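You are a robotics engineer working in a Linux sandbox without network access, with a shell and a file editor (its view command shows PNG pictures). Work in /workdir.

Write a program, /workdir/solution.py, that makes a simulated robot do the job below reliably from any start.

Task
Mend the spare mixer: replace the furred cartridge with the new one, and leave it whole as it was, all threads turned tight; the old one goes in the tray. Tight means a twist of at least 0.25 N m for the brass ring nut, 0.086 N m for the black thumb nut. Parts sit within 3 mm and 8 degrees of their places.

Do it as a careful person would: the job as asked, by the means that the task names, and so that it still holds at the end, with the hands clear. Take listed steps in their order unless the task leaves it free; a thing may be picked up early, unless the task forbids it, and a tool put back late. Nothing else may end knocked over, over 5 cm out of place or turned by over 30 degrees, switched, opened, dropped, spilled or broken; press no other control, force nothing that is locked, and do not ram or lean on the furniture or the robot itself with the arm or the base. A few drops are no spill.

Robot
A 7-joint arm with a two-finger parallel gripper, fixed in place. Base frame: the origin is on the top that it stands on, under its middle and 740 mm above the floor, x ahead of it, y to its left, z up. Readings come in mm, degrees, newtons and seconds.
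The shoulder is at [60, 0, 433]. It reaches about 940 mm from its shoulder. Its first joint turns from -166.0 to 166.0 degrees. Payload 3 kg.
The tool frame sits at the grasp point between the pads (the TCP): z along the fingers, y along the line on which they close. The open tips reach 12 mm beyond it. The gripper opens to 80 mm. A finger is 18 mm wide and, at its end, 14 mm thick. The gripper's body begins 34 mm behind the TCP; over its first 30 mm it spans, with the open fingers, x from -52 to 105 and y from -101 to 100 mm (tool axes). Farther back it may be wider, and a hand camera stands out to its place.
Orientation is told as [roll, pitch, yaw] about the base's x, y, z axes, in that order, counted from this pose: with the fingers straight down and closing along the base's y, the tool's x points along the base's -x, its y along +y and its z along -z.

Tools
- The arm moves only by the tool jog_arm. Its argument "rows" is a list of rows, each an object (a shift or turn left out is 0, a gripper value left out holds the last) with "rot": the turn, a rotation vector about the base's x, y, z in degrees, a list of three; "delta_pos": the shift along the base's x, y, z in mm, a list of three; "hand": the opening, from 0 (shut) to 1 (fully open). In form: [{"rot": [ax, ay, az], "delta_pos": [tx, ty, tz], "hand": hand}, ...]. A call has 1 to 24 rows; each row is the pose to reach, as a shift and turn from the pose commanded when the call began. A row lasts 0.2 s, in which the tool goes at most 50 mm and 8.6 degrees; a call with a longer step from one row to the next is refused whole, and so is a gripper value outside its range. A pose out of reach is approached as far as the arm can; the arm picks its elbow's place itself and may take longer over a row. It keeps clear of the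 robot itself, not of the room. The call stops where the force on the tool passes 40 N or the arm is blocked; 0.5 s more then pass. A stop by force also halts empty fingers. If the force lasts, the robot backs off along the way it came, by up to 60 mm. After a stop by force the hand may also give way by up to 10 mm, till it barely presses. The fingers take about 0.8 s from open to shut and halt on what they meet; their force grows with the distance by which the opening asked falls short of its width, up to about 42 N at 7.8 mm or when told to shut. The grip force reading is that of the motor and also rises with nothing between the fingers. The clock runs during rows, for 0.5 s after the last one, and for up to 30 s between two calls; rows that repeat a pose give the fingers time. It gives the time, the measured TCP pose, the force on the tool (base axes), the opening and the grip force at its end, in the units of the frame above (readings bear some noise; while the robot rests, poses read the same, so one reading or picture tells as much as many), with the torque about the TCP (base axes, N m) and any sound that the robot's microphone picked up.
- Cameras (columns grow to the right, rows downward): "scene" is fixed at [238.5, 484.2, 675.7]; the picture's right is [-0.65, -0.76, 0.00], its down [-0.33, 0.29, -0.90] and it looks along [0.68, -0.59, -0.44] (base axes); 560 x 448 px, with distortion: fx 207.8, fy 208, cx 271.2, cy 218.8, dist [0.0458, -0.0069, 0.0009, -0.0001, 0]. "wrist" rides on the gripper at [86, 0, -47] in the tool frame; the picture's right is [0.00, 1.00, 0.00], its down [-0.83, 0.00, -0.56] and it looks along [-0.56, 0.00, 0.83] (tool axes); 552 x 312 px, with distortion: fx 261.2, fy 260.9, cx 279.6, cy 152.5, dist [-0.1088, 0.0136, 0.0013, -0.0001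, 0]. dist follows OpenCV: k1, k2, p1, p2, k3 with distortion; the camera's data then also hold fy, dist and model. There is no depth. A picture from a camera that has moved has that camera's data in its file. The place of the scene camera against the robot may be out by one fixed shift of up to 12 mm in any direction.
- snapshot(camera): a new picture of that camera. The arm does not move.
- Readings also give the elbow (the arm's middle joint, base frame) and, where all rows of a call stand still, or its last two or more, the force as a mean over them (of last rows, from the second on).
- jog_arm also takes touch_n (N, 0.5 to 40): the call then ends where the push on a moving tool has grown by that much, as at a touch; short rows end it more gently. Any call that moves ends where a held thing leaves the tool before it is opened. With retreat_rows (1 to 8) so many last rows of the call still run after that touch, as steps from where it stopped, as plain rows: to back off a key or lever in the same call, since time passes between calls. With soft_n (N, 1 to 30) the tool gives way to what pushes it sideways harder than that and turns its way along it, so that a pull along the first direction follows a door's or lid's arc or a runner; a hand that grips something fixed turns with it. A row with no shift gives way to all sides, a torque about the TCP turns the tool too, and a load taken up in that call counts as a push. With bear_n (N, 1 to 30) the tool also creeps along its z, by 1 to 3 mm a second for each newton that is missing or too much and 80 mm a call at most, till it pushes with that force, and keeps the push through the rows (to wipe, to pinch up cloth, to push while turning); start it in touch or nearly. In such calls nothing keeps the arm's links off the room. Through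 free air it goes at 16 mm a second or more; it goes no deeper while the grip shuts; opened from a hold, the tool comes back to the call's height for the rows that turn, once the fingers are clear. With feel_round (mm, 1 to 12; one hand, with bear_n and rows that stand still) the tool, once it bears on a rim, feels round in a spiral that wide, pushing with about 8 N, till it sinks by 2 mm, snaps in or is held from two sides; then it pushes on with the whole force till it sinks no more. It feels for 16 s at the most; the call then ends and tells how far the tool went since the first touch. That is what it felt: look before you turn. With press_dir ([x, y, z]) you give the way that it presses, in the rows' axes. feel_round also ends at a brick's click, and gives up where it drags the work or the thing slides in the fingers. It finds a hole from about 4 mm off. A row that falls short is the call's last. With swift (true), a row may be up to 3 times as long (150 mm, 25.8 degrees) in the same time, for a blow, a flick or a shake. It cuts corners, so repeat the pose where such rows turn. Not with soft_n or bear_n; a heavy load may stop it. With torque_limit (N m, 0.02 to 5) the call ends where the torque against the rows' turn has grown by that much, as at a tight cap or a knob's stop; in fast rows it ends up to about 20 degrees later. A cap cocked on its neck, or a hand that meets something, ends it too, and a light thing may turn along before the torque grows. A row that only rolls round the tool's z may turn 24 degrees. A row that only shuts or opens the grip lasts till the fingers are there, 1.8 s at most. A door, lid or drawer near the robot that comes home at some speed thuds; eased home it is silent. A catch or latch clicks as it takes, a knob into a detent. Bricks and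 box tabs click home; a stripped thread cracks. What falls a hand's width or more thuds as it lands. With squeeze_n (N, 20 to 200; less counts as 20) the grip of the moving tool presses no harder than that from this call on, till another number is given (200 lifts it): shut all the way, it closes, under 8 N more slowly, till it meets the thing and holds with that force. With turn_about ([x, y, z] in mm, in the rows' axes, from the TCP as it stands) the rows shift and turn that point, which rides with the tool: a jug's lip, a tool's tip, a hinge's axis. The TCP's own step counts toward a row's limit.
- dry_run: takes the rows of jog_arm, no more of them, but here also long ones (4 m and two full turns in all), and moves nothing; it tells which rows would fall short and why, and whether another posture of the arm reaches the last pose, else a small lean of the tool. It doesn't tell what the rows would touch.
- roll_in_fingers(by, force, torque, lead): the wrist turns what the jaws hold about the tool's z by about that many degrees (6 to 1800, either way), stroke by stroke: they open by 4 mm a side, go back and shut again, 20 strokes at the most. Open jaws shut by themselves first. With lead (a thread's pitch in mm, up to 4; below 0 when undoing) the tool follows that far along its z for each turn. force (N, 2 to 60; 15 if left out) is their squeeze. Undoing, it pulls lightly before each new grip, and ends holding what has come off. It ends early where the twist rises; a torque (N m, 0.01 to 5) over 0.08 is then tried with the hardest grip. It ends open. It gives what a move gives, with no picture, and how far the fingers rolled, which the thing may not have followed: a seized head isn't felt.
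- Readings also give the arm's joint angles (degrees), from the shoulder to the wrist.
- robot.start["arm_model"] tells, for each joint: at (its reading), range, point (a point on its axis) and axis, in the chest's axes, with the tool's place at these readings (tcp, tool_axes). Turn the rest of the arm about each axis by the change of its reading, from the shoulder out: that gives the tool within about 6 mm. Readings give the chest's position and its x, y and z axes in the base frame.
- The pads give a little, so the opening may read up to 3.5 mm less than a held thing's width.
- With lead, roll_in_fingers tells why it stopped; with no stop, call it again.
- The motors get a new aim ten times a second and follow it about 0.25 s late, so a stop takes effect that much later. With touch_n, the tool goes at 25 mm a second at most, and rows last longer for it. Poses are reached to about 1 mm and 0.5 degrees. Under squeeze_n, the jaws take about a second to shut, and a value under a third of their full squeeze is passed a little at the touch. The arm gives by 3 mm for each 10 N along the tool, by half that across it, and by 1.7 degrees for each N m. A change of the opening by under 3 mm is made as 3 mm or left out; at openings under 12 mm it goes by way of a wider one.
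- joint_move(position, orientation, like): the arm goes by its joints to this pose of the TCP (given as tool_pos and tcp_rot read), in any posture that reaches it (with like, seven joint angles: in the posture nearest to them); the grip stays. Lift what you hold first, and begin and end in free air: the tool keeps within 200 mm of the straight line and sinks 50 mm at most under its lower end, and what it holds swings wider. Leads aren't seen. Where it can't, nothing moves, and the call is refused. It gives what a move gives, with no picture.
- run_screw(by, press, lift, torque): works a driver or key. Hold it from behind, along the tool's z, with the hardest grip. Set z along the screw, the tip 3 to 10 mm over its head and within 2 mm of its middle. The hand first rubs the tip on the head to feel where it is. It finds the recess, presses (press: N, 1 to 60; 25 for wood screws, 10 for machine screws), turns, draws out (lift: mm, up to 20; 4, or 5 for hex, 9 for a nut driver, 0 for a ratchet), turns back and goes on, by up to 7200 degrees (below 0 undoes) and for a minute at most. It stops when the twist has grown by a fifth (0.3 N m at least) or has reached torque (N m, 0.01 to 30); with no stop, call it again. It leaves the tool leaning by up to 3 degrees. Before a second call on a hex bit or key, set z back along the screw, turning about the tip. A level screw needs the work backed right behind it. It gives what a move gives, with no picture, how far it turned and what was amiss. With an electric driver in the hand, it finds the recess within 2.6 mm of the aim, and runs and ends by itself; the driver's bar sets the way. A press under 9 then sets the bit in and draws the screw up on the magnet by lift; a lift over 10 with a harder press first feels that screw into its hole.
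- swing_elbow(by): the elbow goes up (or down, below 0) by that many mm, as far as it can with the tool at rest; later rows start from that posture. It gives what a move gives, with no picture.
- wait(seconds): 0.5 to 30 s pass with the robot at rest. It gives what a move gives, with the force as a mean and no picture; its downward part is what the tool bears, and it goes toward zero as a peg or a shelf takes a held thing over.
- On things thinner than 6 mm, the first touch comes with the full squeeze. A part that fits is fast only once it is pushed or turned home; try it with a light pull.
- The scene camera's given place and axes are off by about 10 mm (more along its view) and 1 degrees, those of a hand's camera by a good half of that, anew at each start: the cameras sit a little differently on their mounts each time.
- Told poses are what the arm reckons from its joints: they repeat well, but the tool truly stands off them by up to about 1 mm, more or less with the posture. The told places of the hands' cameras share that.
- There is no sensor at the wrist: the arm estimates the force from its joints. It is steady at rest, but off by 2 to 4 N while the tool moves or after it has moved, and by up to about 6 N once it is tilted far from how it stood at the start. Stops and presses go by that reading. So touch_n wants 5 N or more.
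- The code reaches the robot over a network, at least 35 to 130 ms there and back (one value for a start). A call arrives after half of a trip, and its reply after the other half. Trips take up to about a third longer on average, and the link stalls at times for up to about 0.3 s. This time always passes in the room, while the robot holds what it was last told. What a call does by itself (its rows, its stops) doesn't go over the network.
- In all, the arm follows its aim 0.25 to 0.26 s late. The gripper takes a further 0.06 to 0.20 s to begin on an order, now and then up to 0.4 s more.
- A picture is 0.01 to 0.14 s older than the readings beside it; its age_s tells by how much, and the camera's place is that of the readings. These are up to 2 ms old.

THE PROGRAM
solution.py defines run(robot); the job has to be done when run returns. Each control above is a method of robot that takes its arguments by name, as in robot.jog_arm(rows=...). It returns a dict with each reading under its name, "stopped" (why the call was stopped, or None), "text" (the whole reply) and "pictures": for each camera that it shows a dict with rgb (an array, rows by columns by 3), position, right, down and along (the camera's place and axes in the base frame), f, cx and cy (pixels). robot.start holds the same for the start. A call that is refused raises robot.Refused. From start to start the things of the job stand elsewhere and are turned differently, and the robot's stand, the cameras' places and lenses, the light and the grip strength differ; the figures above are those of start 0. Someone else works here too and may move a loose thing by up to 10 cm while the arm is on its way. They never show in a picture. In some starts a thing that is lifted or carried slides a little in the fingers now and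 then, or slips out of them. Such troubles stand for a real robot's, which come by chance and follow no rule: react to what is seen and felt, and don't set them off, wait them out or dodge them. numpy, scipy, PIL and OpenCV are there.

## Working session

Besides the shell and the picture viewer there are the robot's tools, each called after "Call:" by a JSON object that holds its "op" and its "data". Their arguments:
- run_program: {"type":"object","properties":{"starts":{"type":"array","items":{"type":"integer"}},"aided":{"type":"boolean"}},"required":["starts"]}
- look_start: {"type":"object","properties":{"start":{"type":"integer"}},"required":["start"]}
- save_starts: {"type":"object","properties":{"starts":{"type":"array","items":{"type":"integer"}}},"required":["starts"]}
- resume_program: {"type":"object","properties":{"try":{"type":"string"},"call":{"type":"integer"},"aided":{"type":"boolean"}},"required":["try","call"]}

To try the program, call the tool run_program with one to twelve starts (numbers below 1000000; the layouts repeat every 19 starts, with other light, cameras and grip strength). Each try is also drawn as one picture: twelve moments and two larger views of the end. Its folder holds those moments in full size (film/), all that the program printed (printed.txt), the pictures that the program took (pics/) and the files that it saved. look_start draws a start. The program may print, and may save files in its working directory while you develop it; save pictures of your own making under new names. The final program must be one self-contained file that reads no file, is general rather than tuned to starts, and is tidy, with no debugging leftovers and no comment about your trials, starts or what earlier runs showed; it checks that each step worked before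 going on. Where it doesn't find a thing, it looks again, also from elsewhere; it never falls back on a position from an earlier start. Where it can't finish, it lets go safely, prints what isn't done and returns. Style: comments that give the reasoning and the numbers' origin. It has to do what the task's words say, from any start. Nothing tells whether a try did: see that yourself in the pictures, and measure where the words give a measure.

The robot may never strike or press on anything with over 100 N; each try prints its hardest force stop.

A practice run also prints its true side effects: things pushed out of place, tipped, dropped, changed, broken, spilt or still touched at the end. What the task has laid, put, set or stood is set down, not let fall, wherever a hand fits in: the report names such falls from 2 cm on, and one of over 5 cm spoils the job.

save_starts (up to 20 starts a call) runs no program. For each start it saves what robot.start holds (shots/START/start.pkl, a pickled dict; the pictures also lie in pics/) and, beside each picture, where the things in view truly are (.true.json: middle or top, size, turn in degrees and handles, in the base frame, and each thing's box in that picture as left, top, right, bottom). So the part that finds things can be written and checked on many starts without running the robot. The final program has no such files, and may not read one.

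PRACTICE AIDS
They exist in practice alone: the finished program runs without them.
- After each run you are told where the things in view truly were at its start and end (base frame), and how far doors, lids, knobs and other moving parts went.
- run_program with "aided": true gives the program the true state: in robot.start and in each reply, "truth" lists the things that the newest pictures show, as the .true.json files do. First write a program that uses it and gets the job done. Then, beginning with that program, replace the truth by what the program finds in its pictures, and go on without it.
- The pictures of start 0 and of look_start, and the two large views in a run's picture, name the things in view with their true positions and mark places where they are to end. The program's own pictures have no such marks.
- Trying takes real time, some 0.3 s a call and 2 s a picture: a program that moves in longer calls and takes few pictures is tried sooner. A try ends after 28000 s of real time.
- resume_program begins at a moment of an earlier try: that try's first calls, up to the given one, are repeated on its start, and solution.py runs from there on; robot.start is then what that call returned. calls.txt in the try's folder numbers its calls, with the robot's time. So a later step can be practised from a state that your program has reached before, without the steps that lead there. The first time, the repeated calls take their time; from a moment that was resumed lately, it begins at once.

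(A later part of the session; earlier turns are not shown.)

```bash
        """Find the mixer, the true place of the hand camera, the table's extent and what stands on it."""
        arm, pictures = self.arm, self.robot.start["pictures"]
        wide = [View(pictures["scene"]), View(pictures["wrist"], arm.pose, opening=arm.opening)]
        for bearing in heading(arm.pose.p - SHOULDER) + np.array([0, -40, 40, 0]):
            board = find_board(wide)
            if board:
                across = min((board.yaw - 90, board.yaw + 90), key=lambda yaw: abs(wrap(yaw - easy_yaw(board.p))))
                views = [self.look_down(board.p, across)]
                wide += views
                board = find_board(views)
            if board:
                arm.grey = views[0].grey = board_grey(views[0], board)
                views += self.look_round(board.p, 310, (120, 0, -120))
                mixer, score = find_mixer(views, board)
                if score > 0.55:
                    views += self.look_round(mixer.p, CLEAR, (-120, 0, 120))
                    mixer, _ = calibrate(views, mixer, [BOARD] + WHOLE, (5, 3, 2, 2))
                    arm.mount, self.camera, self.bench = views[0].mount, views[0], Bench(mixer, views)
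                    trace("survey", mixer.p, mixer.yaw, score, arm.mount.p)
                    for part in (TRAY, NEW):
                        self.bench.note(part, (self.sight(part, views[0]) or [self.locate(part)])[0])
                    return
            wide.append(self.look_down(SHOULDER + 480 * towards(bearing), bearing + 90))
        raise Trouble("the mixer is nowhere to be seen")

    def sight(self, part, view):
        """The part's likeliest poses in one picture, if there are any."""
        found = search(view, part, lambda point: self.bench.level(point, part), self.bench.things(part))
        trace("sight", part.name, [(f[0], f[1].p, f[1].tilt) for f in found[:3]])
        return [pose for like, pose in found[:3] if like > SURE]

    def look_at(self, part, point, sides):
        """A near picture of a point of a part, from a side that isn't yet in sides; None if there is no such."""
        bench, view = self.bench, copy.copy(self.camera)
        obstacles, others = bench.obstacles(), bench.things(part)
        targets = point + part.radius * np.array([X, Y, -X, -Y])
        options = []
        for angle, height, back, aside in itertools.product(range(-135, 136, 45), (110, 150, 200, 260),
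                                                            (10, 60, 120, 200, -40), (0, -70, 70, -140, 140)):
            yaw = easy_yaw(point) + angle
            aim = aim_at(upright(point, yaw).out([-back, aside, height]), yaw)
            ray = pose_of(aim).out(view.mount.p) - point
            if all(abs(wrap(heading(ray) - side)) > 55 for side in sides):
                options.append((np.linalg.norm(ray) + abs(aside) / 2 + abs(yaw - self.arm.aim[5]) / 10, aim))
        for _, aim in sorted(options, key=first):
            view.tool = pose_of(aim)
            if view.sees(targets, others).all() and bench.room(aim, obstacles, WIDE) > GAP and self.reaches(aim):
                sides.append(heading(view.camera.p - point))
                self.travel(aim, WIDE)
                return self.arm.look()
        return None

    def examine(self, part, point):
        """The pose of a part near this point on which near pictures from two sides agree, or None."""
        views, guesses, sides = [], [], []
        others = self.bench.things(part)
        while len(sides) < 2 + 2 * bool(views):
            view = self.look_at(part, point, sides)
            if not view:
                return None
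            found = self.sight(part, view)
            if not found and not views:
                continue
            views, guesses = views + [view], guesses + found
            pose, _ = max((fit_pose(views, part.shape, guess, (6, 4, 2, 2), (5, 5, 5), (3, 3, 6), others)
                           for guess in guesses), key=lambda fit: sum(likeness(view, part, *fit) for view in views))
            point, pose = pose.out(part.middle), self.grounded(part, pose, views)
            likes = [likeness(view, part, *fit_pose([view], part.shape, pose, (2, 2), others=others)) for view in views]
            trace("examine", part.name, likes, pose.p, pose.tilt, pose.yaw)
            if LUG in part.solids and pose.tilt < 45:
                pose = turn_to_lug(views, pose)
            if pose and sum(like > SURE for like in likes) >= 2:
                return pose
        return None

    def grounded(self, part, pose, views):
        """A pose that is nearly upright on the ground, fitted anew to be just that."""
        middle = pose.out(part.middle)
        rest = part.resting(turn(Z * pose.yaw), at_height(middle, self.bench.level(middle, part)))
        if pose.tilt < 9 and abs(rest.p[2] - pose.p[2]) < 5:
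            return fit_pose(views, part.shape, rest, (4, 2, 2), *FLAT, self.bench.things(part))[0]
        return pose

    def locate(self, part):
        """Find a thing: first near its last known place, then from over the whole bench."""
        bench = self.bench
        last = bench.where[part].out(part.middle) if part in bench.where else bench.board.p
        # The hand can't go low while it isn't known where the mixer is.
        pose = None if part is MIXER else self.examine(part, at_height(last, 25))
        corners = bench.board.out([(-110, -110, 0), (190, -110, 0), (190, 110, 0), (-110, 110, 0)])
        for spot, height in ((last, 300), *((corner, 320) for corner in corners), (bench.board.p, 450)):
            if pose:
                break
            with contextlib.suppress(Setback):
                guesses = self.sight(part, self.look_down(spot, easy_yaw(spot), height))
                while guesses and not pose:
                    bench.note(part, guesses[0])
                    pose = self.examine(part, guesses[0].out(part.middle))
                    guesses = [guess for guess in guesses if apart(guess.p, guesses[0].p) > 50]
        if not pose:
            raise Trouble(f"the {part.name} is nowhere to be seen")
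        bench.note(part, pose)
        return pose

    def confirm(self, part):
        """Check in a picture from here that a thing is where it should be. Gives its exact pose."""
        arm, bench, view = self.arm, self.bench, self.arm.look()
        others = bench.things(part) + ([(arm.holding.solids, arm.pose @ self.held)] if arm.holding else [])
        pose, score = fit_pose([view], part.shape, bench.where[part], (6, 4, 2, 2), *FLAT, others)
        trace("confirm", part.name, score, painted(view, part, pose), pose.p - bench.where[part].p, wrap(pose.yaw - bench.where[part].yaw))
        if likeness(view, part, pose, score) < SURE:
            self.missed = part
            raise Setback(f"the {part.name} isn't where it was")
        return pose

    def check_hold(self):
        """See how the part sits in the fingers. Tells whether it has at most slid straight down.

        From this close the picture is about 1 mm off, and more along its line of sight, so
        small changes and those that don't make for a clearly better fit are not believed.
        """
        part, view = self.arm.holding, self.arm.look()
        pose, axes = view.tool @ self.held, view.tool.R
        slid, score = max((fit_pose([view], part.shape, Pose(-Z * slide) @ pose, (6, 4, 2, 2), (0.02, 0.02, 2),
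                                    (0.02, 0.02, 0.5)) for slide in range(-9, 28, 3)), key=second)
        free, best = max((fit_pose([view], part.shape, view.tool @ Pose(Z * slide, turn(Y * swing)) @ self.held,
                                   (8, 5, 3, 2), (3, 0.3, 3), (0.5, 5, 0.5), axes=axes)
                          for slide in (0, 5, 10) for swing in (-12, 0, 12)), key=second)
        shift = free.out(part.middle) - pose.out(part.middle)
        askew = best > score + 0.12 and (np.hypot(*shift[:2]) > 2.5 or (pose.inverse() @ free).tilt > 5)
        trace("hold", part.name, score, slid.p[2] - pose.p[2], "free", best, axes.T @ shift, (pose.inverse() @ free).tilt, askew)
        if max(score, best) < SURE:
            return False
        if askew or abs(slid.p[2] - pose.p[2]) > 1.8:
            self.held = view.tool.inverse() @ (free if askew else slid)
        return not askew

    # ---- getting about

    def load(self):
        """Boxes round the held part's solids, in the tool frame."""
        part = self.arm.holding
        corners = [solid.edges(1e3 * X, 5)[0] for solid in part.solids] if part else []
        return [Block(points.min(0), points.max(0), pose=self.held) for points in corners]

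    def reaches(self, aim):
        """Whether the arm gets there with its wrist, which is about 70 mm round, well clear."""
        if any(apart(aim, bar) < 40 and abs(aim[5] - bar[5]) < 45 for bar in self.arm.barred):
            return False
        _, wrist = self.arm.joints.posture(aim) or (None, np.zeros(3))
        return wrist[2] > 130 and np.linalg.norm(self.bench.obstacles() - wrist, axis=1).min() > 90

    def travel(self, aim, opening=None):
        """Go up, across and down to an aim, as high as what is in the way requires."""
        arm, load = self.arm, self.load()
        obstacles = self.bench.obstacles(arm.holding)
        widest = max(arm.opening, opening or 0)
        steps = 2 + int(max(apart(aim, arm.aim) / 15, np.abs(aim - arm.aim)[3:].max() / 6))
        for height in max(arm.aim[2], aim[2]) + np.arange(0, 300, 15):
            up, over = raised(arm.aim, height - arm.aim[2]), raised(aim, height - aim[2])
            if all(self.bench.room(way, obstacles, widest, load) > GAP for way in np.linspace(up, over, steps)):
                break
        for corner in (up, over, aim):
            if np.abs(corner - arm.aim).max() > 0.1 or (opening and abs(opening - arm.opening) > 3):
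                if not arm.go(corner, opening=opening):
                    raise Setback("the hand met something on its way")
            if corner is over:
                arm.straighten()

    # ---- taking up and putting down

    def yaw_to_fit(self, held):
        """The hand's yaw over the mixer that turns a part held like this the mixer's way."""
        mixer = self.bench.mixer
        return easiest(mixer.yaw - (Pose(R=DOWN) @ held).yaw, mixer.p)

    def ready(self, part, aim):
        """Whether a part that is taken at this aim can go onto the mixer without a new grip."""
        pose = self.bench.where[part]
        wound = self.yaw_to_fit(pose_of(aim).inverse() @ pose) - easy_yaw(self.bench.mixer.p)
        return pose.tilt < 3 and not aim[3:5].any() and abs(wound) < 150

    def grasp(self, part):
        """The best aim for taking a part as it lies. The hand may swing about the line on which it closes."""
        bench, pose = self.bench, self.bench.where[part]
        obstacles, own = bench.obstacles(part), pose.out(part.points)
        lying = 45 < pose.tilt < 135
        yaws = heading(pose.R[:, 2]) + np.array([0, 180]) if lying else pose.yaw + np.array(part.ways)
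        point = pose.out(Z * part.grip if pose.tilt < 45 or LUG in part.solids else part.middle)
        # However it swings, the tips go no deeper than with a straight hand, and not to the ground.
        floor = own[:, 2].min() + max(1.5, (part.grip - 12) * (pose.tilt < 45))
        fingers = [Block(*np.sort([(-9, side * (part.width / 2 + 3), -30), (9, side * (part.width / 2 + 20), 12)], axis=0))
                   for side in (-1, 1)]
        options = []
        for yaw, swing in itertools.product(yaws, range(-40, 51, 5 if len(yaws) < 5 else 10)):
            aim = aim_at(point, easiest(yaw, point), swing * towards(yaw + 90))
            aim = raised(aim, max(0, floor - pose_of(aim).out([(-9, 0, 12), (9, 0, 12)])[:, 2].min()))
            tool, room = pose_of(aim), bench.room(aim, obstacles, part.width + PLAY)
            if room > 2 and all(block.distance(tool.into(own)) > 0 for block in (*fingers, HAND[0])):
                tilt, _ = self.righting(part, tool.inverse() @ pose)
                wound = abs(aim[5] - easy_yaw(point) + 20)
                options.append((2 * tilt + 0.3 * abs(swing) + 0.02 * wound - 25 * self.ready(part, aim)
                                - 2 * min(room, 12), aim))
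        for _, aim in sorted(options, key=first):
            way = ((backed(aim, 25), part.width + PLAY), (backed(aim, 55), WIDE), (raised(backed(aim, 55), 40), WIDE))
            if all(bench.room(stop, obstacles, opening) > 2 for stop, opening in way) and self.reaches(aim):
                return aim
        raise Trouble(f"the hand can't get at the {part.name}")

    @staticmethod
    def righting(part, held):
        """The least tilt with which a part held like this can be put down, and the hand's swing for it."""
        points, options = held.out(part.points), []
        for swing in range(-72, 73, 2):
            attitude = turn(Y * swing) @ DOWN
            if np.min(HAND_CORNERS @ attitude[2]) > np.min(points @ attitude[2]) + 8:
                options.append((Pose(R=attitude @ held.R).tilt, swing))
        return min(options)

    def close_on(self, part, aim):
        """Go the last bit to an aim, stopping at any touch, and shut the fingers on the part."""
        arm = self.arm
        arm.settle(arm.aim)
        if not arm.go(aim, step=4, touch_n=8) and np.linalg.norm((arm.at - aim)[:3]) > 2:
            raise Setback(f"the fingers met something over the {part.name}")
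        if not arm.shut(part):
            raise Setback(f"the fingers missed the {part.name}")
        trace("grip", part.name, arm.opening, arm.at - aim)
        self.held = arm.pose.inverse() @ self.bench.where[part]
        self.held.p[1] -= self.held.out(part.middle)[1]     # the fingers centre it

    def pick(self, part):
        """Take up a loose part, keeping it in view on the way down."""
        arm, bench, aim = self.arm, self.bench, self.grasp(part)
        trace("pick", part.name, aim)
        self.travel(backed(aim, 55), WIDE)
        for distance, opening in ((40, WIDE), (30, part.width + PLAY)):
            shift = self.confirm(part) @ bench.where[part].inverse()
            bench.note(part, shift @ bench.where[part])
            aim = aim_of(shift @ pose_of(aim), aim[5])
            arm.go(backed(aim, distance), opening=opening)
        self.close_on(part, aim)
        if not arm.go(backed(arm.aim, 40), step=10):
            raise Setback(f"the {part.name} is caught on something")

    def free_spots(self):
        """(cost, spot) for parking a part: near the mixer, and where nothing would roll off the table."""
        bench = self.bench
        spots = bench.board.out([(x, y, 0) for x in range(-235, 320, 15) for y in range(-180, 181, 15)])
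        spots[:, 2] = bench.levels(spots)
        return [(apart(spot, bench.mixer.p) / 10 + max(0, 130 - inland) / 3 + 5 * (spot[2] == 0), spot)
                for spot, inland in zip(spots, bench.inland(spots))
                if spot[2] in (0, BOARD_TOP) and 310 < apart(spot, SHOULDER) < 700]

    def set_down_aim(self, spots, margin, tips):
        """The aim that stands the held part on the best of these (cost, spot) that leaves room.

        The ground has to be even for margin round its foot. tips are angles by which the
        hand may lean outward to reach farther.
        """
        bench, part = self.bench, self.arm.holding
        obstacles, load = bench.obstacles(part), self.load()
        _, swing = self.righting(part, self.held)
        rim = (part.radius + margin) * np.array([towards(angle) for angle in range(0, 360, 30)])
        spots = [(cost, spot) for cost, spot in spots if np.all(bench.levels(spot + rim) == spot[2])]
        yaws = [(abs(angle) / 10, self.yaw_to_fit(self.held) + angle) for angle in range(-180, 180, 30)]
        options = [(cost + turned + abs(wrap(yaw - easy_yaw(spot) + 20)) / 30 + 2 * tip, spot, yaw, tip)
                   for cost, spot in spots for turned, yaw in yaws for tip in tips]
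        best, aim = np.inf, None
        for cost, spot, yaw, tip in sorted(options, key=first):
            if cost > best:
                break
            lean = swing * towards(yaw + 90) - tip * towards(heading(spot - SHOULDER) + 90)
            attitude = pose_of(aim_at(spot, yaw, lean)).R @ self.held.R
            option = aim_of(part.resting(attitude, spot) @ self.held.inverse(), easy_yaw(spot))
            room = min(bench.room(option, obstacles, part.width + PLAY),
                       bench.room(option, obstacles, part.width, load) * 8 / margin)
            cost += 2 * max(0, GAP - room)
            if room > 6 and cost < best and self.reaches(option) and all(
                    bench.room(raised(option, by), obstacles, part.width, load) > 6 for by in range(30, 160, 25)):
                best, aim = cost, option
        if aim is None:
            raise Trouble(f"there is no room to put the {part.name} down")
        trace("put", part.name, aim, best)
        return aim

    def put_down(self, spots, margin=8, tips=(0,), into=None):
        """Stand the held part on one of these spots, going by touch for the last bit, and let go."""
        arm, bench, part = self.arm, self.bench, self.arm.holding
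        for _ in range(2):
            aim = self.set_down_aim(spots, margin, tips)
            self.travel(raised(aim, 45))
            if self.check_hold():
                break
        if into and apart(self.confirm(into).p, bench.where[into].p) > 2 * margin:
            self.missed = into
            raise Setback(f"the {into.name} has been moved")
        arm.go(raised(aim, -2), step=2, touch_n=6)
        pose = arm.pose @ self.held
        middle = pose.out(part.middle)
        attitude = turn(Z * pose.yaw) if pose.tilt < 20 else pose.R
        bench.note(part, part.resting(attitude, at_height(middle, bench.level(middle))))
        trace("down", part.name, arm.at - aim, arm.upward_force, bench.where[part].p)
        self.let_go(part)
        arm.open(WIDE)

    def let_go(self, part):
        """Open the fingers and draw them off the part."""
        arm, self.held = self.arm, None
        arm.open(max(arm.opening, part.width + PLAY))
        arm.go(backed(arm.aim, 50), step=15)
E
git mv 2>/dev/null; rm src/g_job.py; cat > src/h_job.py <<'E'


# ------------------------------------------------------------------- the job

STROKE = 240.0          # of the wrist's 328 degrees
THREAD = 1100.0         # both nuts go three turns and a little from catching to tight
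PITCH = {THUMB_NUT: 0.7, RING_NUT: 1.5}
TIGHT = {THUMB_NUT: 0.086, RING_NUT: 0.25}
PUSH = 31.0             # push fits take up to 25 N, and the force reading is up to 4 N off
TRIES = 6


class Fitter(Handler):
    """The work on the mixer."""

    def __init__(self, robot):
        super().__init__(robot)
        self.felt = []

    # ---- the mixer's axis

    def feel_axis(self):
        """A grip on something fast pulls the hand onto its middle, along the line on which the fingers close."""
        tool = self.arm.pose
        self.felt.append((tool.R[:2, 1], tool.R[:2, 1] @ tool.p[:2]))
        trace("felt", self.arm.at[5], tool.R[:2, 1] @ (tool.p - self.bench.mixer.p)[:2], self.on_axis(0) - self.bench.mixer.p, "q3", self.arm.reply["joint angles"][2], self.arm.opening)

    def on_axis(self, z):
        """A point of the mixer's axis: the last grips decide, and the pictures where they leave it open."""
        lines = self.felt[-10:] + [(0.3 * way, 0.3 * way @ self.bench.mixer.p[:2]) for way in np.eye(2)]
        return at_height(np.linalg.lstsq(*map(np.array, zip(*lines)), rcond=None)[0], z)

    def go_over_mixer(self, aim, opening=None):
        """Travel to an aim over the mixer, and check that the mixer is still there."""
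        self.travel(aim, opening)
        pose = self.confirm(MIXER)
        if apart(pose.p, self.on_axis(0)) > 3 or abs(wrap(pose.yaw - self.bench.mixer.yaw)) > 2:
            self.missed = MIXER
            raise Setback("the mixer has shifted")

    def see_on_mixer(self, part):
        """The part's pose if it is on the mixer, in its seat or caught higher up; else None."""
        bench = self.bench
        self.go_over_mixer(aim_at(self.on_axis(CLEAR + 10), easiest(bench.mixer.yaw + 45, bench.mixer.p)), WIDE)
        view, others = self.arm.look(), bench.things(part)
        pose, score = max((fit_pose([view], part.solids, upright(self.on_axis(z), bench.mixer.yaw), (5, 3, 2, 2),
                                    (1, 1, 3), (1, 1, 5), others) for z in np.arange(part.seat, entry(part) + 3, 4)),
                          key=second)
        trace("seated", part.name, score, painted(view, part, pose), pose.p - bench.seat(part).p, pose.tilt, wrap(pose.yaw - bench.mixer.yaw))
        return pose if likeness(view, part, pose, score) > SURE else None

    # ---- taking apart

    def grip_aim(self, part, yaw):
        """The aim for a part on the mixer. For a grip below LOWEST, the hand swings the palm off the stud."""
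        z = self.bench.where[part].p[2] + part.grip
        if z < LOWEST and part not in PITCH:
            return aim_at(self.on_axis(z), yaw, 40 * towards(yaw + 90))
        return aim_at(self.on_axis(max(z, LOWEST)), yaw)

    def grip_in_place(self, part, yaw):
        """Shut the fingers on a part that is on the mixer."""
        arm, aim = self.arm, self.grip_aim(part, yaw)
        self.go_over_mixer(raised(aim, max(30, CLEAR - aim[2])), part.width + PLAY)
        arm.go(raised(aim, 25))
        self.close_on(part, aim)
        self.feel_axis()
        self.held.p = arm.pose.into(self.on_axis(self.bench.where[part].p[2]))

    def twist(self, part, angle):
        """One stroke with a nut, following its thread."""
        arm = self.arm
        rows = int(abs(angle) / 20) + 1
        way = aim_at(Z * max(PITCH[part] * angle / 360, LOWEST - 0.5 - arm.aim[2]), angle)
        if not arm.follow([arm.aim + way * row / rows for row in range(1, rows + 1)]):
            raise Setback(f"the {part.name} jams")
        self.feel_axis()

    def regrip(self, part, yaw):
        arm = self.arm
        arm.open(part.width + 12)
        arm.go(self.grip_aim(part, arm.aim[5]))
        arm.go(self.grip_aim(part, yaw))
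        if not arm.shut(part):
            raise Setback(f"the fingers missed the {part.name}")
        self.feel_axis()

    def comes_off(self):
        """A light pull: 3 mm are 10 N if the nut is on its thread, and the hand then stays behind."""
        arm = self.arm
        aim, before = arm.aim, arm.at[2]
        arm.go(raised(aim, before + 3 - aim[2]), step=1.6)
        loose = arm.at[2] - before > 1.8
        trace("pull", before - aim[2], arm.at[2] - before, arm.upward_force)
        arm.go(aim)
        return loose

    def unscrew(self, part):
        start = easy_yaw(self.bench.mixer.p) - STROKE / 2
        self.grip_in_place(part, start)
        for stroke in range(1, 11):
            self.twist(part, STROKE)
            if stroke * STROKE > THREAD / 2 and self.comes_off():
                return
            self.regrip(part, start)
            foot = self.on_axis(part.seat + PITCH[part] * min(stroke * STROKE, THREAD) / 360)
            self.held = self.arm.pose.inverse() @ upright(foot, start)
        raise Setback(f"the {part.name} doesn't come off its thread")

    def take_off(self, part):
        """Take a part off the mixer and lift it clear."""
        arm, pose = self.arm, self.bench.where[part]
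        if part in PITCH:
            self.unscrew(part)
        else:
            self.grip_in_place(part, easiest(pose.yaw + part.ways[0], pose.p))
        aim = np.r_[self.on_axis(arm.aim[2]), arm.aim[3:]]
        if not (arm.go(raised(aim, 20), step=2.5) and arm.go(raised(aim, entry(part) + 25 - pose.p[2]), step=8)):
            raise Setback(f"the {part.name} is stuck")

    def remove(self, part):
        """See to it that a part is off the mixer and out of its way."""
        bench = self.bench
        if bench.where[part].out(part.points)[:, 2].min() > 2 * BOARD_TOP:
            (self.take_off if bench.on_mixer(part) else self.pick)(part)
            self.put_down(self.free_spots())
            self.confirm(part)

    def discard(self, part):
        """Stand a part in the tray, from the mixer or from wherever it has got to."""
        tray = self.locate(TRAY)
        if not self.bench.in_tray(part):
            spots = [(np.hypot(x, y) / 5, at_height(tray.out([x, y, 0]), tray.p[2] + TRAY_FLOOR))
                     for x in range(-12, 13, 6) for y in range(-36, 37, 12)]
            (self.take_off if self.bench.on_mixer(part) else self.pick)(part)
            self.put_down(spots, margin=3, tips=(0, 6, 12, 18), into=TRAY)
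            self.confirm(part)

    # ---- building up

    def stand_ready(self, part):
        """Get a part upright in a place where the hand can take it as the mixer needs it."""
        for _ in range(TRIES):
            if self.ready(part, self.grasp(part)):
                return
            self.pick(part)
            self.put_down(self.free_spots())
            self.locate(part)
        raise Trouble(f"the {part.name} won't stand upright")

    def lower_on(self, part, yaw, foot):
        """Lower the held part along the mixer's axis till its foot is at this height, or the palm at the stud.

        The fits have about 1 mm of play. Where it lands on a rim instead, it is lifted and
        tried a little turned and aside, first across the fingers, where it is known least.
        """
        arm = self.arm

        def aim(height, x=0, y=0, angle=0):
            aim = aim_at(self.on_axis(height), yaw + angle)
            aim[:3] += pose_of(aim).R @ ([x, y, 0] - self.held.p)
            return raised(aim, max(0, LOWEST - aim[2]))

        self.go_over_mixer(aim(entry(part) + 25))
        straight = self.check_hold()
        for aside in ((0, 0, 0), (0.7, 0, 0), (-0.7, 0, 0), (0, 0.7, 3), (0, -0.7, -3), (1.4, 0, -2), (-1.4, 0, 2),
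                      (0, 0, 6), (0, 0, -6), (2.2, 0, 0), (-2.2, 0, 0)):
            if not straight:
                raise Setback(f"the {part.name} sits askew in the fingers")
            arm.go(aim(entry(part) + 5, *aside), step=4, touch_n=7)
            arm.settle(arm.aim)
            arm.go(aim(foot - 2, *aside), step=2, touch_n=7)
            if arm.at[2] > aim(foot + 2)[2]:
                straight = self.check_hold()
            trace("lower", part.name, aside, (arm.pose @ self.held).p[2], arm.reply["contact_force"], arm.at - aim(foot, *aside))
            if arm.at[2] < aim(foot + 2)[2] + 0.5:
                self.bench.note(part, self.bench.seat(part))
                return
            arm.go(aim(entry(part) + 8, *aside), step=8)
            straight = self.check_hold()
        raise Setback(f"the {part.name} doesn't go on")

    def press(self):
        """Push down, ever harder up to PUSH, till the hand sinks no more; then ease off."""
        arm, zero = self.arm, self.arm.upward_force
        for _ in range(15):
            before, lack = arm.at[2], PUSH - (arm.upward_force - zero)
            # The arm gives 3 mm for each 10 N.
            if not arm.go(raised(arm.aim, -min(7, 0.3 * lack)), step=2) or (lack < 3 and before - arm.at[2] < 0.3):
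                break
            trace("press", arm.at[2], arm.aim[2], arm.reply["contact_force"], arm.reply.get("heard"))
        arm.go(raised(arm.aim, arm.at[2] - arm.aim[2]))

    def push_in_cartridge(self, yaw):
        """Its seal bites 14 mm over the seat. Where the lug then stops on the rim, a small turn finds the notch."""
        arm = self.arm
        self.lower_on(NEW, yaw, NEW.seat + 16)
        for angle in (0, 4, -4, 8, -8):
            arm.go(np.r_[arm.aim[:5], yaw + angle])
            self.press()
            self.check_hold()
            if (arm.pose @ self.held).p[2] < NEW.seat + 4:
                break
        arm.go(np.r_[arm.aim[:5], yaw])

    def click_on_collar(self, yaw):
        """The stud keeps a gripping hand from following it down, so the fingertips press on its top."""
        arm = self.arm
        arm.heard = ""
        self.lower_on(COLLAR, yaw, COLLAR.seat)
        self.let_go(COLLAR)
        top = aim_at(self.on_axis(COLLAR.seat + COLLAR.points[:, 2].max() + 12), yaw)
        arm.go(raised(top, 20), opening=30)
        arm.go(top, step=2, touch_n=7)
        self.press()
        if "snap" not in arm.heard:
            raise Setback("the collar doesn't click on")

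    def slip_on_lever(self, yaw):
        """It goes on as the stem's square is turned, and then over the spout within their play."""
        self.lower_on(LEVER, yaw + wrap(self.bench.where[NEW].yaw - self.bench.mixer.yaw) / 2, LEVER.seat)
        self.arm.go(np.r_[self.arm.aim[:5], yaw])

    def screw_on(self, part):
        """Start a nut on its thread, run it down till the fingers slide on it, and try its twist."""
        arm = self.arm
        start = easy_yaw(self.bench.mixer.p) + STROKE / 2
        self.lower_on(part, start, part.seat + PITCH[part] * THREAD / 360)
        for _ in range(3):
            self.twist(part, -STROKE)
            if not self.comes_off():
                break
            self.regrip(part, start)
        else:
            raise Setback(f"the {part.name} doesn't catch its thread")
        for _ in range(int(THREAD / STROKE)):
            self.regrip(part, start)
            self.twist(part, -STROKE)
        self.regrip(part, start - 100)
        arm.holding = None
        arm.note(self.robot.roll_in_fingers(by=720, force=20, torque=1.5 * TIGHT[part], lead=PITCH[part]))
        arm.aim = arm.at
        if "rose to the torque" not in arm.reply["text"]:
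            raise Setback(f"the {part.name} doesn't get tight")

    def refit(self, part):
        """Put a part on the mixer and check that it sits right. One that sits wrong there comes off first."""
        bench = self.bench
        if bench.on_mixer(part):
            self.remove(part)
            self.locate(part)
        self.stand_ready(part)
        self.pick(part)
        if part in PITCH:
            self.screw_on(part)
        else:
            fit = {NEW: self.push_in_cartridge, COLLAR: self.click_on_collar, LEVER: self.slip_on_lever}[part]
            fit(self.yaw_to_fit(self.held))
        self.let_go(part)
        pose = self.see_on_mixer(part)
        # The job allows 3 mm and 8 degrees; the picture tells them to about 1 mm and 1.5 degrees.
        if not pose or abs(pose.p[2] - part.seat) > 2 or max(pose.tilt, abs(wrap(pose.yaw - bench.mixer.yaw))) > 6.5:
            raise Setback(f"the {part.name} doesn't sit right")
        bench.note(part, pose)

    # ---- setbacks

    def free_hand(self, part):
        """Put down a part that is still being carried, let go of any other, and lift the hand clear."""
        arm, bench = self.arm, self.bench
        if self.held:
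            bench.note(part, arm.pose @ self.held)
        if arm.holding and not bench.on_mixer(part):
            self.check_hold()
            self.put_down(self.free_spots())
        elif arm.aim[2] < CLEAR or self.held:
            self.let_go(part)
        arm.go(raised(arm.aim, max(0, CLEAR - arm.aim[2])))

    def recover(self, part):
        """After a setback, see where things have got to."""
        bench = self.bench
        self.free_hand(part)
        if self.missed is MIXER:
            self.felt = []
            self.locate(MIXER)
        self.missed = None
        pose = apart(bench.where[part].p, bench.mixer.p) < 40 and self.see_on_mixer(part)
        if not pose:
            bench.note(part, Pose(at_height(bench.where[part].p, BOARD_TOP), bench.where[part].R))
        bench.note(part, pose or self.locate(part))

    def persist(self, step, part):
        """Do a step, and begin it anew after each setback."""
        for attempt in range(TRIES):
            try:
                if attempt:
                    self.recover(part)
                return step(part)
            except Setback as setback:
                trace("SETBACK", setback)
                print(f"Setback: {setback}.")
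        raise Trouble(f"{TRIES} tries with the {part.name} have failed")


def run(robot):
    fitter = Fitter(robot)
    steps = [(fitter.locate, NEW, "found")]
    steps += [(fitter.remove, part, "taken off") for part in (THUMB_NUT, LEVER, COLLAR, RING_NUT)]
    steps += [(fitter.discard, OLD, "put in the tray")]
    steps += [(fitter.refit, part, "fitted") for part in (NEW, RING_NUT, COLLAR, LEVER, THUMB_NUT)]
    try:
        fitter.survey()
        if fitter.bench.where[NEW].tilt > 45:       # standing it up takes room, so it comes first
            steps.insert(1, (fitter.stand_ready, NEW, "stood up"))
        while steps:
            fitter.persist(*steps[0][:2])
            steps.pop(0)
        fitter.arm.go(raised(fitter.arm.aim, 100))
        print("The mixer is mended.")
    except (Trouble, Setback, robot.Refused) as trouble:
        trace("TROUBLE", trouble)
        print(f"Stopped, since {trouble}. Not done:", ", ".join(f"{part.name} {state}" for _, part, state in steps))
        with contextlib.suppress(Trouble, Setback, robot.Refused):
            fitter.free_hand(steps[0][1])
E
python - <<'E'
import sys; sys.path.insert(0,'/workdir/dev'); from ed import ed
ed('b','''def finger_solids''','''def entry(part):
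    """The height at which a part's foot meets the mixer: the neck for a cartridge, else the stud."""
    return NECK.z[-1] if LUG in part.solids else STUD_TIP


def finger_solids''')
ed('d','''def level_grid''','''FLAT = (3, 3, 0.001), (0.001, 0.001, 4)     # shift and swing of a thing that stays on the ground


def level_grid''')
E
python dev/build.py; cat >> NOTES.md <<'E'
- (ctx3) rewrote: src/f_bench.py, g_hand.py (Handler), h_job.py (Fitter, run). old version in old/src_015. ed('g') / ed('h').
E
cat > dev/h8.py <<'E'
exec(open('/workdir/dev/geo.py').read())
import re
for s in range(38,50):
    R=Run(f'015_start{s}'); o=[]
    for i in R.snaps[7:]:
        v=R.v(i)
        if apart(v.tool.p,R.mixer.p)<8 and v.tool.p[2]>200:
            p,sc=fit_pose([v],MIXER.shape,R.mixer,(6,4,2,2),*FLAT,[(WHOLE[3:4],R.mixer)]); o.append((sc,painted(v,MIXER,p),apart(p.p,R.mixer.p),abs(wrap(p.yaw-R.mixer.yaw))))
    print(s,len(o),np.min(o,0).round(2)[:2],np.median(o,0).round(2),np.max(o,0).round(2)[2:])
E
python dev/h8.py
```

```text
1612 lines
38 15 [0.53 0.15] [0.63 0.21 0.8  0.08] [1.27 0.48]
39 15 [0.52 0.26] [0.65 0.32 0.72 0.07] [1.25 0.19]
40 15 [0.57 0.19] [0.62 0.25 0.76 0.15] [1.63 0.93]
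41 11 [0.67 0.31] [0.75 0.37 0.42 0.04] [0.74 0.2 ]
42 19 [0.57 0.23] [0.7  0.32 0.39 0.13] [0.67 0.76]
43 20 [0.58 0.2 ] [0.66 0.35 0.73 0.06] [1.28 0.35]
44 5 [0.6  0.27] [0.74 0.33 0.49 0.05] [0.73 0.33]
45 15 [0.48 0.27] [0.64 0.4  0.53 0.04] [0.97 0.43]
46 15 [0.63 0.3 ] [0.74 0.36 0.34 0.2 ] [0.99 0.44]
47 11 [0.36 0.1 ] [0.66 0.3  0.46 0.06] [1.2 0.9]
48 16 [0.56 0.23] [0.7  0.32 0.57 0.14] [1.02 0.24]
49 15 [0.57 0.13] [0.72 0.28 0.42 0.13] [0.94 0.43]
```

```bash
cd /workdir && ls && ls src dev && wc -l src/* && cat src/a_head.py src/b_models.py
```

```text
dev
mont.py
old
pics
runs
shots
show.py
solution.py
src
start0
v
dev:
base.py
build.py
c.py
cal.pkl
e1.py
e2.py
e3.py
e4.py
e5.py
e6.py
e7.py
e8.py
e9.py
ed.py
g1.py
g10.py
g2.py
g3.py
g4.py
g5.py
g6.py
g7.py
g8.py
g9.py
geo.py
h1.py
h2.py
h3.py
h4.py
h5.py
h6.py
h7.py
h8.py
lay.py
m3.pkl
mont.py
s.py
t.sh
top.py
wrap.py

src:
a_head.py
b_models.py
c_fit.py
d_find.py
e_arm.py
f_bench.py
g_hand.py
h_job.py
  174 src/a_head.py
   86 src/b_models.py
  183 src/c_fit.py
  171 src/d_find.py
  178 src/e_arm.py
   99 src/f_bench.py
  353 src/g_hand.py
  325 src/h_job.py
 1569 total
"""Replace the cartridge of a single-lever mixer.

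The mixer is taken apart from the top (thumb nut, lever, collar, ring nut), the
furred cartridge goes into the tray, and it is built up again round the new one
as its leaflet says: red lug in notch, collar clicks on, lever over spout.

Things are found by fitting the edges of simple solid models to the pictures of
the hand camera. Lengths are in mm, angles in degrees, forces in N.
"""
import contextlib
import copy
import itertools
import operator

import cv2
import numpy as np
from scipy import ndimage
from scipy.spatial.transform import Rotation

X, Y, Z = np.eye(3)
SHOULDER = np.array([60.0, 0, 433])
first, second = operator.itemgetter(0), operator.itemgetter(1)


class Trouble(Exception):
    """The job can't be finished."""


class Setback(Exception):
    """A step went wrong, but may be tried again."""


# ------------------------------------------------------------------ geometry

def turn(vector):
    """Rotation matrix of a rotation vector."""
    return Rotation.from_rotvec(vector, degrees=True).as_matrix()


def turn_vector(matrix):
    return Rotation.from_matrix(matrix).as_rotvec(degrees=True)


def wrap(angle):
    return (angle + 180) % 360 - 180


def heading(vector):
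    return float(np.degrees(np.arctan2(vector[1], vector[0])))


def towards(angle):
    return np.array([np.cos(np.radians(angle)), np.sin(np.radians(angle)), 0.0])


def at_height(point, z):
    return np.array([point[0], point[1], z], float)


def apart(a, b):
    """Distance between two points as seen from above."""
    return float(np.hypot(a[0] - b[0], a[1] - b[1]))


class Pose:
    """A frame: origin p, axes in the columns of R."""

    def __init__(self, p=(0, 0, 0), R=None):
        self.p = np.array(p, float)
        self.R = np.eye(3) if R is None else np.array(R, float)

    def __matmul__(self, other):
        return Pose(self.p + self.R @ other.p, self.R @ other.R)

    def inverse(self):
        return Pose(-self.R.T @ self.p, self.R.T)

    def out(self, points):
        """Points of this frame, told in the outer one."""
        return np.asarray(points) @ self.R.T + self.p

    def into(self, points):
        return (np.asarray(points) - self.p) @ self.R

    @property
    def yaw(self):
        return heading(self.R[:, 0])

    @property
    def tilt(self):
        return float(np.degrees(np.arccos(np.clip(self.R[2, 2], -1, 1))))


def upright(point, yaw=0.0):
    return Pose(point, turn(Z * yaw))


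class Round:
    """A turned solid about z, given by its (height, radius) corners from foot to top.

    bore and hollow are the radii of the holes in its top face and its foot face.
    """

    def __init__(self, *corners, bore=0.0, hollow=0.0, pose=None):
        self.z, self.r = np.array(corners, float).T
        self.rims = [(z, r) for z, r in (*corners, (self.z[-1], bore), (self.z[0], hollow)) if r]
        self.pose = pose or Pose()

    def holds(self, points):
        q = self.pose.into(points)
        radius = np.interp(q[..., 2], self.z, self.r, left=0, right=0)
        return np.hypot(q[..., 0], q[..., 1]) < radius - 0.15

    def edges(self, eye, pitch):
        """Points on its rims and on its outline as seen from eye, and their directions."""
        eye = self.pose.into(eye)
        points, ways = [], []
        for z, r in self.rims:
            a = np.linspace(0, 2 * np.pi, max(6, int(2 * np.pi * r / pitch)), endpoint=False)
            points.append(np.c_[r * np.cos(a), r * np.sin(a), np.full(len(a), z)])
            ways.append(np.c_[-np.sin(a), np.cos(a), np.zeros(len(a))])
        for z0, z1, r0, r1 in zip(self.z, self.z[1:], self.r, self.r[1:]):
            if z1 - z0 < 2:
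                continue
            # The line of sight grazes a cone where it touches the cone's circle at eye level.
            graze = (r0 + (r1 - r0) * (eye[2] - z0) / (z1 - z0)) / max(np.hypot(*eye[:2]), 1e-6)
            if abs(graze) < 1:
                for side in (-1, 1):
                    way = towards(heading(eye) + side * np.degrees(np.arccos(graze)))
                    line, along = points_along(r0 * way + z0 * Z, r1 * way + z1 * Z, pitch)
                    points.append(line)
                    ways.append(along)
        return self.pose.out(np.vstack(points)), np.vstack(ways) @ self.pose.R.T


class Block:
    """A box between two corners; blunt is how much of each level edge's end is rounded off."""

    def __init__(self, low, high, blunt=0.0, pose=None):
        self.low, self.high = np.array(low, float), np.array(high, float)
        self.blunt = blunt
        self.pose = pose or Pose()

    def holds(self, points):
        q = self.pose.into(points)
        return np.all((q > self.low + 0.15) & (q < self.high - 0.15), axis=-1)

    def distance(self, points):
        """How far the nearest of these points is from it."""
        q = self.pose.into(points)
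        outside = np.maximum(np.maximum(self.low - q, q - self.high), 0)
        return np.sqrt(np.einsum("ij,ij->i", outside, outside).min(initial=1e6))

    @property
    def corners(self):
        return self.pose.out(np.where(list(np.ndindex(2, 2, 2)), self.high, self.low))

    def edges(self, eye, pitch):
        lines = []
        for axis in range(2 if self.blunt else 3):
            for corner in np.ndindex(2, 2, 2):
                if not corner[axis]:
                    a = np.where(corner, self.high, self.low)
                    b = a.copy()
                    a[axis], b[axis] = self.low[axis] + self.blunt, self.high[axis] - self.blunt
                    lines.append(points_along(a, b, pitch))
        points, ways = (np.vstack(part) for part in zip(*lines))
        return self.pose.out(points), ways @ self.pose.R.T


def points_along(a, b, pitch):
    length = np.linalg.norm(b - a)
    n = max(1, int(length / pitch))
    return a + np.outer((np.arange(n) + 0.5) / n, b - a), np.tile((b - a) / length, (n, 1))


# ---------------------------------------------------------------- the things
# Sizes are measured from pictures. The mixer's frame has its origin on the table under
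# the axis of the body and x along the spout; a part's frame has it in the part's foot.

def lifted(solids, z):
    """The same solids, z higher."""
    solids = [copy.copy(solid) for solid in solids]
    for solid in solids:
        solid.pose = Pose(Z * z) @ solid.pose
    return solids


BOARD_TOP = 10.0
BOARD = Block((-260, -100, 0), (320, 100, BOARD_TOP), blunt=8)
BODY = [Block((-53.4, -59.1, BOARD_TOP), (104.9, 59.1, 34.6), blunt=3),
        Round((34.6, 29.2), (36, 27.2), (113.3, 27.3)),
        Round((20, 11.2), (117.4, 11.2), pose=Pose(Z * 67.2, turn(Y * 78.5)))]
NECK = Round((113.3, 20.8), (124.8, 20.8), bore=18.4)
TRAY_FLOOR = 4.0


def hull_points(solids):
    """Points along the solids' edges and down their round sides."""
    points = [solid.edges(1e3 * towards(yaw), 6)[0] for solid in solids for yaw in (0, 45, 90, 135)]
    return np.unique(np.vstack(points).round(1), axis=0)


class Part:
    """A loose thing. Its first solid is its bulk.

    colour names its paint (see View.paint) and seat the height of its foot in the mixer.
    The fingers take it with the TCP grip above its foot and then read width. ways are
    the hand's yaws against the part in which they can. shape is what to look for, if
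    not all of its solids.
    """

    def __init__(self, name, colour, solids, seat=0.0, grip=0.0, width=0.0, ways=range(0, 360, 30), shape=None):
        self.name, self.colour, self.solids = name, colour, solids
        self.seat, self.grip, self.width, self.ways = seat, grip, width, ways
        self.shape = shape or solids
        self.points, bulk = hull_points(solids), solids[0].edges(1e3 * X, 1)[0]
        self.middle = ((bulk.min(0) + bulk.max(0)) / 2).round(1)
        self.radius = np.ptp(bulk[:, :2], axis=0).min() / 2

    def resting(self, attitude, spot):
        """Its pose in this attitude with its middle over spot and its lowest point at spot's height."""
        return Pose(at_height(spot - attitude @ self.middle, spot[2] - np.min(self.points @ attitude[2])),
                    attitude)


CARTRIDGE = [Round((0, 17.3), (35.7, 17.3)), Round((35.7, 12.7), (47.8, 12.7)), Round((67.4, 2.4), (80, 2.4))]
STEM = Block((-4.6, -4, 47.8), (4.6, 4, 67.4))
LUG = Block((16.8, -2.7, 21), (20.6, 2.7, 31.5))

STUD_TIP = 175.0
LOWEST = STUD_TIP - 34 + 0.2        # of the TCP over the stud, since the palm is 34 mm behind it

THUMB_NUT = Part("thumb nut", "black", [Round((0, 9.1), (12.8, 9.1))], seat=167.4, grip=13.6, width=17)
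LEVER = Part("lever", "chrome",
             [Round((0, 19.9), (17.3, 19.9), (21.6, 16.2), bore=2.7),
              Block((18, -8.1, -4), (87.5, 8.1, 0), pose=Pose(Z * 13.3, turn(Y * -10.2)))],
             seat=146, grip=14, width=39.4, ways=(0, 180))
COLLAR = Part("collar", "chrome", [Round((0, 27.3), (22.7, 27.3), (28.7, 21.7), bore=13.5, hollow=25)],
              seat=113.3, grip=22, width=52.1)
RING_NUT = Part("ring nut", "brass", [Round((0, 23.9), (16, 23.9), bore=13.1, hollow=21)],
                seat=116.6, grip=21, width=45.7)
OLD, NEW = (Part(name, colour, CARTRIDGE + [STEM, LUG], seat=95, grip=62, width=8.5,
                 ways=(90, -90, 0, 180), shape=CARTRIDGE + [Round((47.8, 5), (67.4, 5))])
            for name, colour in (("furred cartridge", "fur"), ("new cartridge", "deep blue")))
TRAY = Part("tray", "red", [Block((-38, -64.4, 4.3), (38, 64.4, 27.6), blunt=12), Block((-25, -50, 0), (25, 50, 5))])
MIXER = Part("mixer", "black", BODY + [NECK], shape=BODY)
WHOLE = BODY + [solid for part in (COLLAR, LEVER, THUMB_NUT) for solid in lifted(part.solids, part.seat)]


def entry(part):
    """The height at which a part's foot meets the mixer: the neck for a cartridge, else the stud."""
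    return NECK.z[-1] if LUG in part.solids else STUD_TIP


def finger_solids(opening):
    half = opening / 2
    boxes = [((-10, -0.5, -10), (10, 15, 13)), ((-12, 8, -22), (12, 24, -10)), ((-12, 14, -40), (12, 32, -22))]
    return [Block(*np.sort([(x, side * (half + y), z) for x, y, z in box], axis=0))
            for box in boxes for side in (-1, 1)]
```

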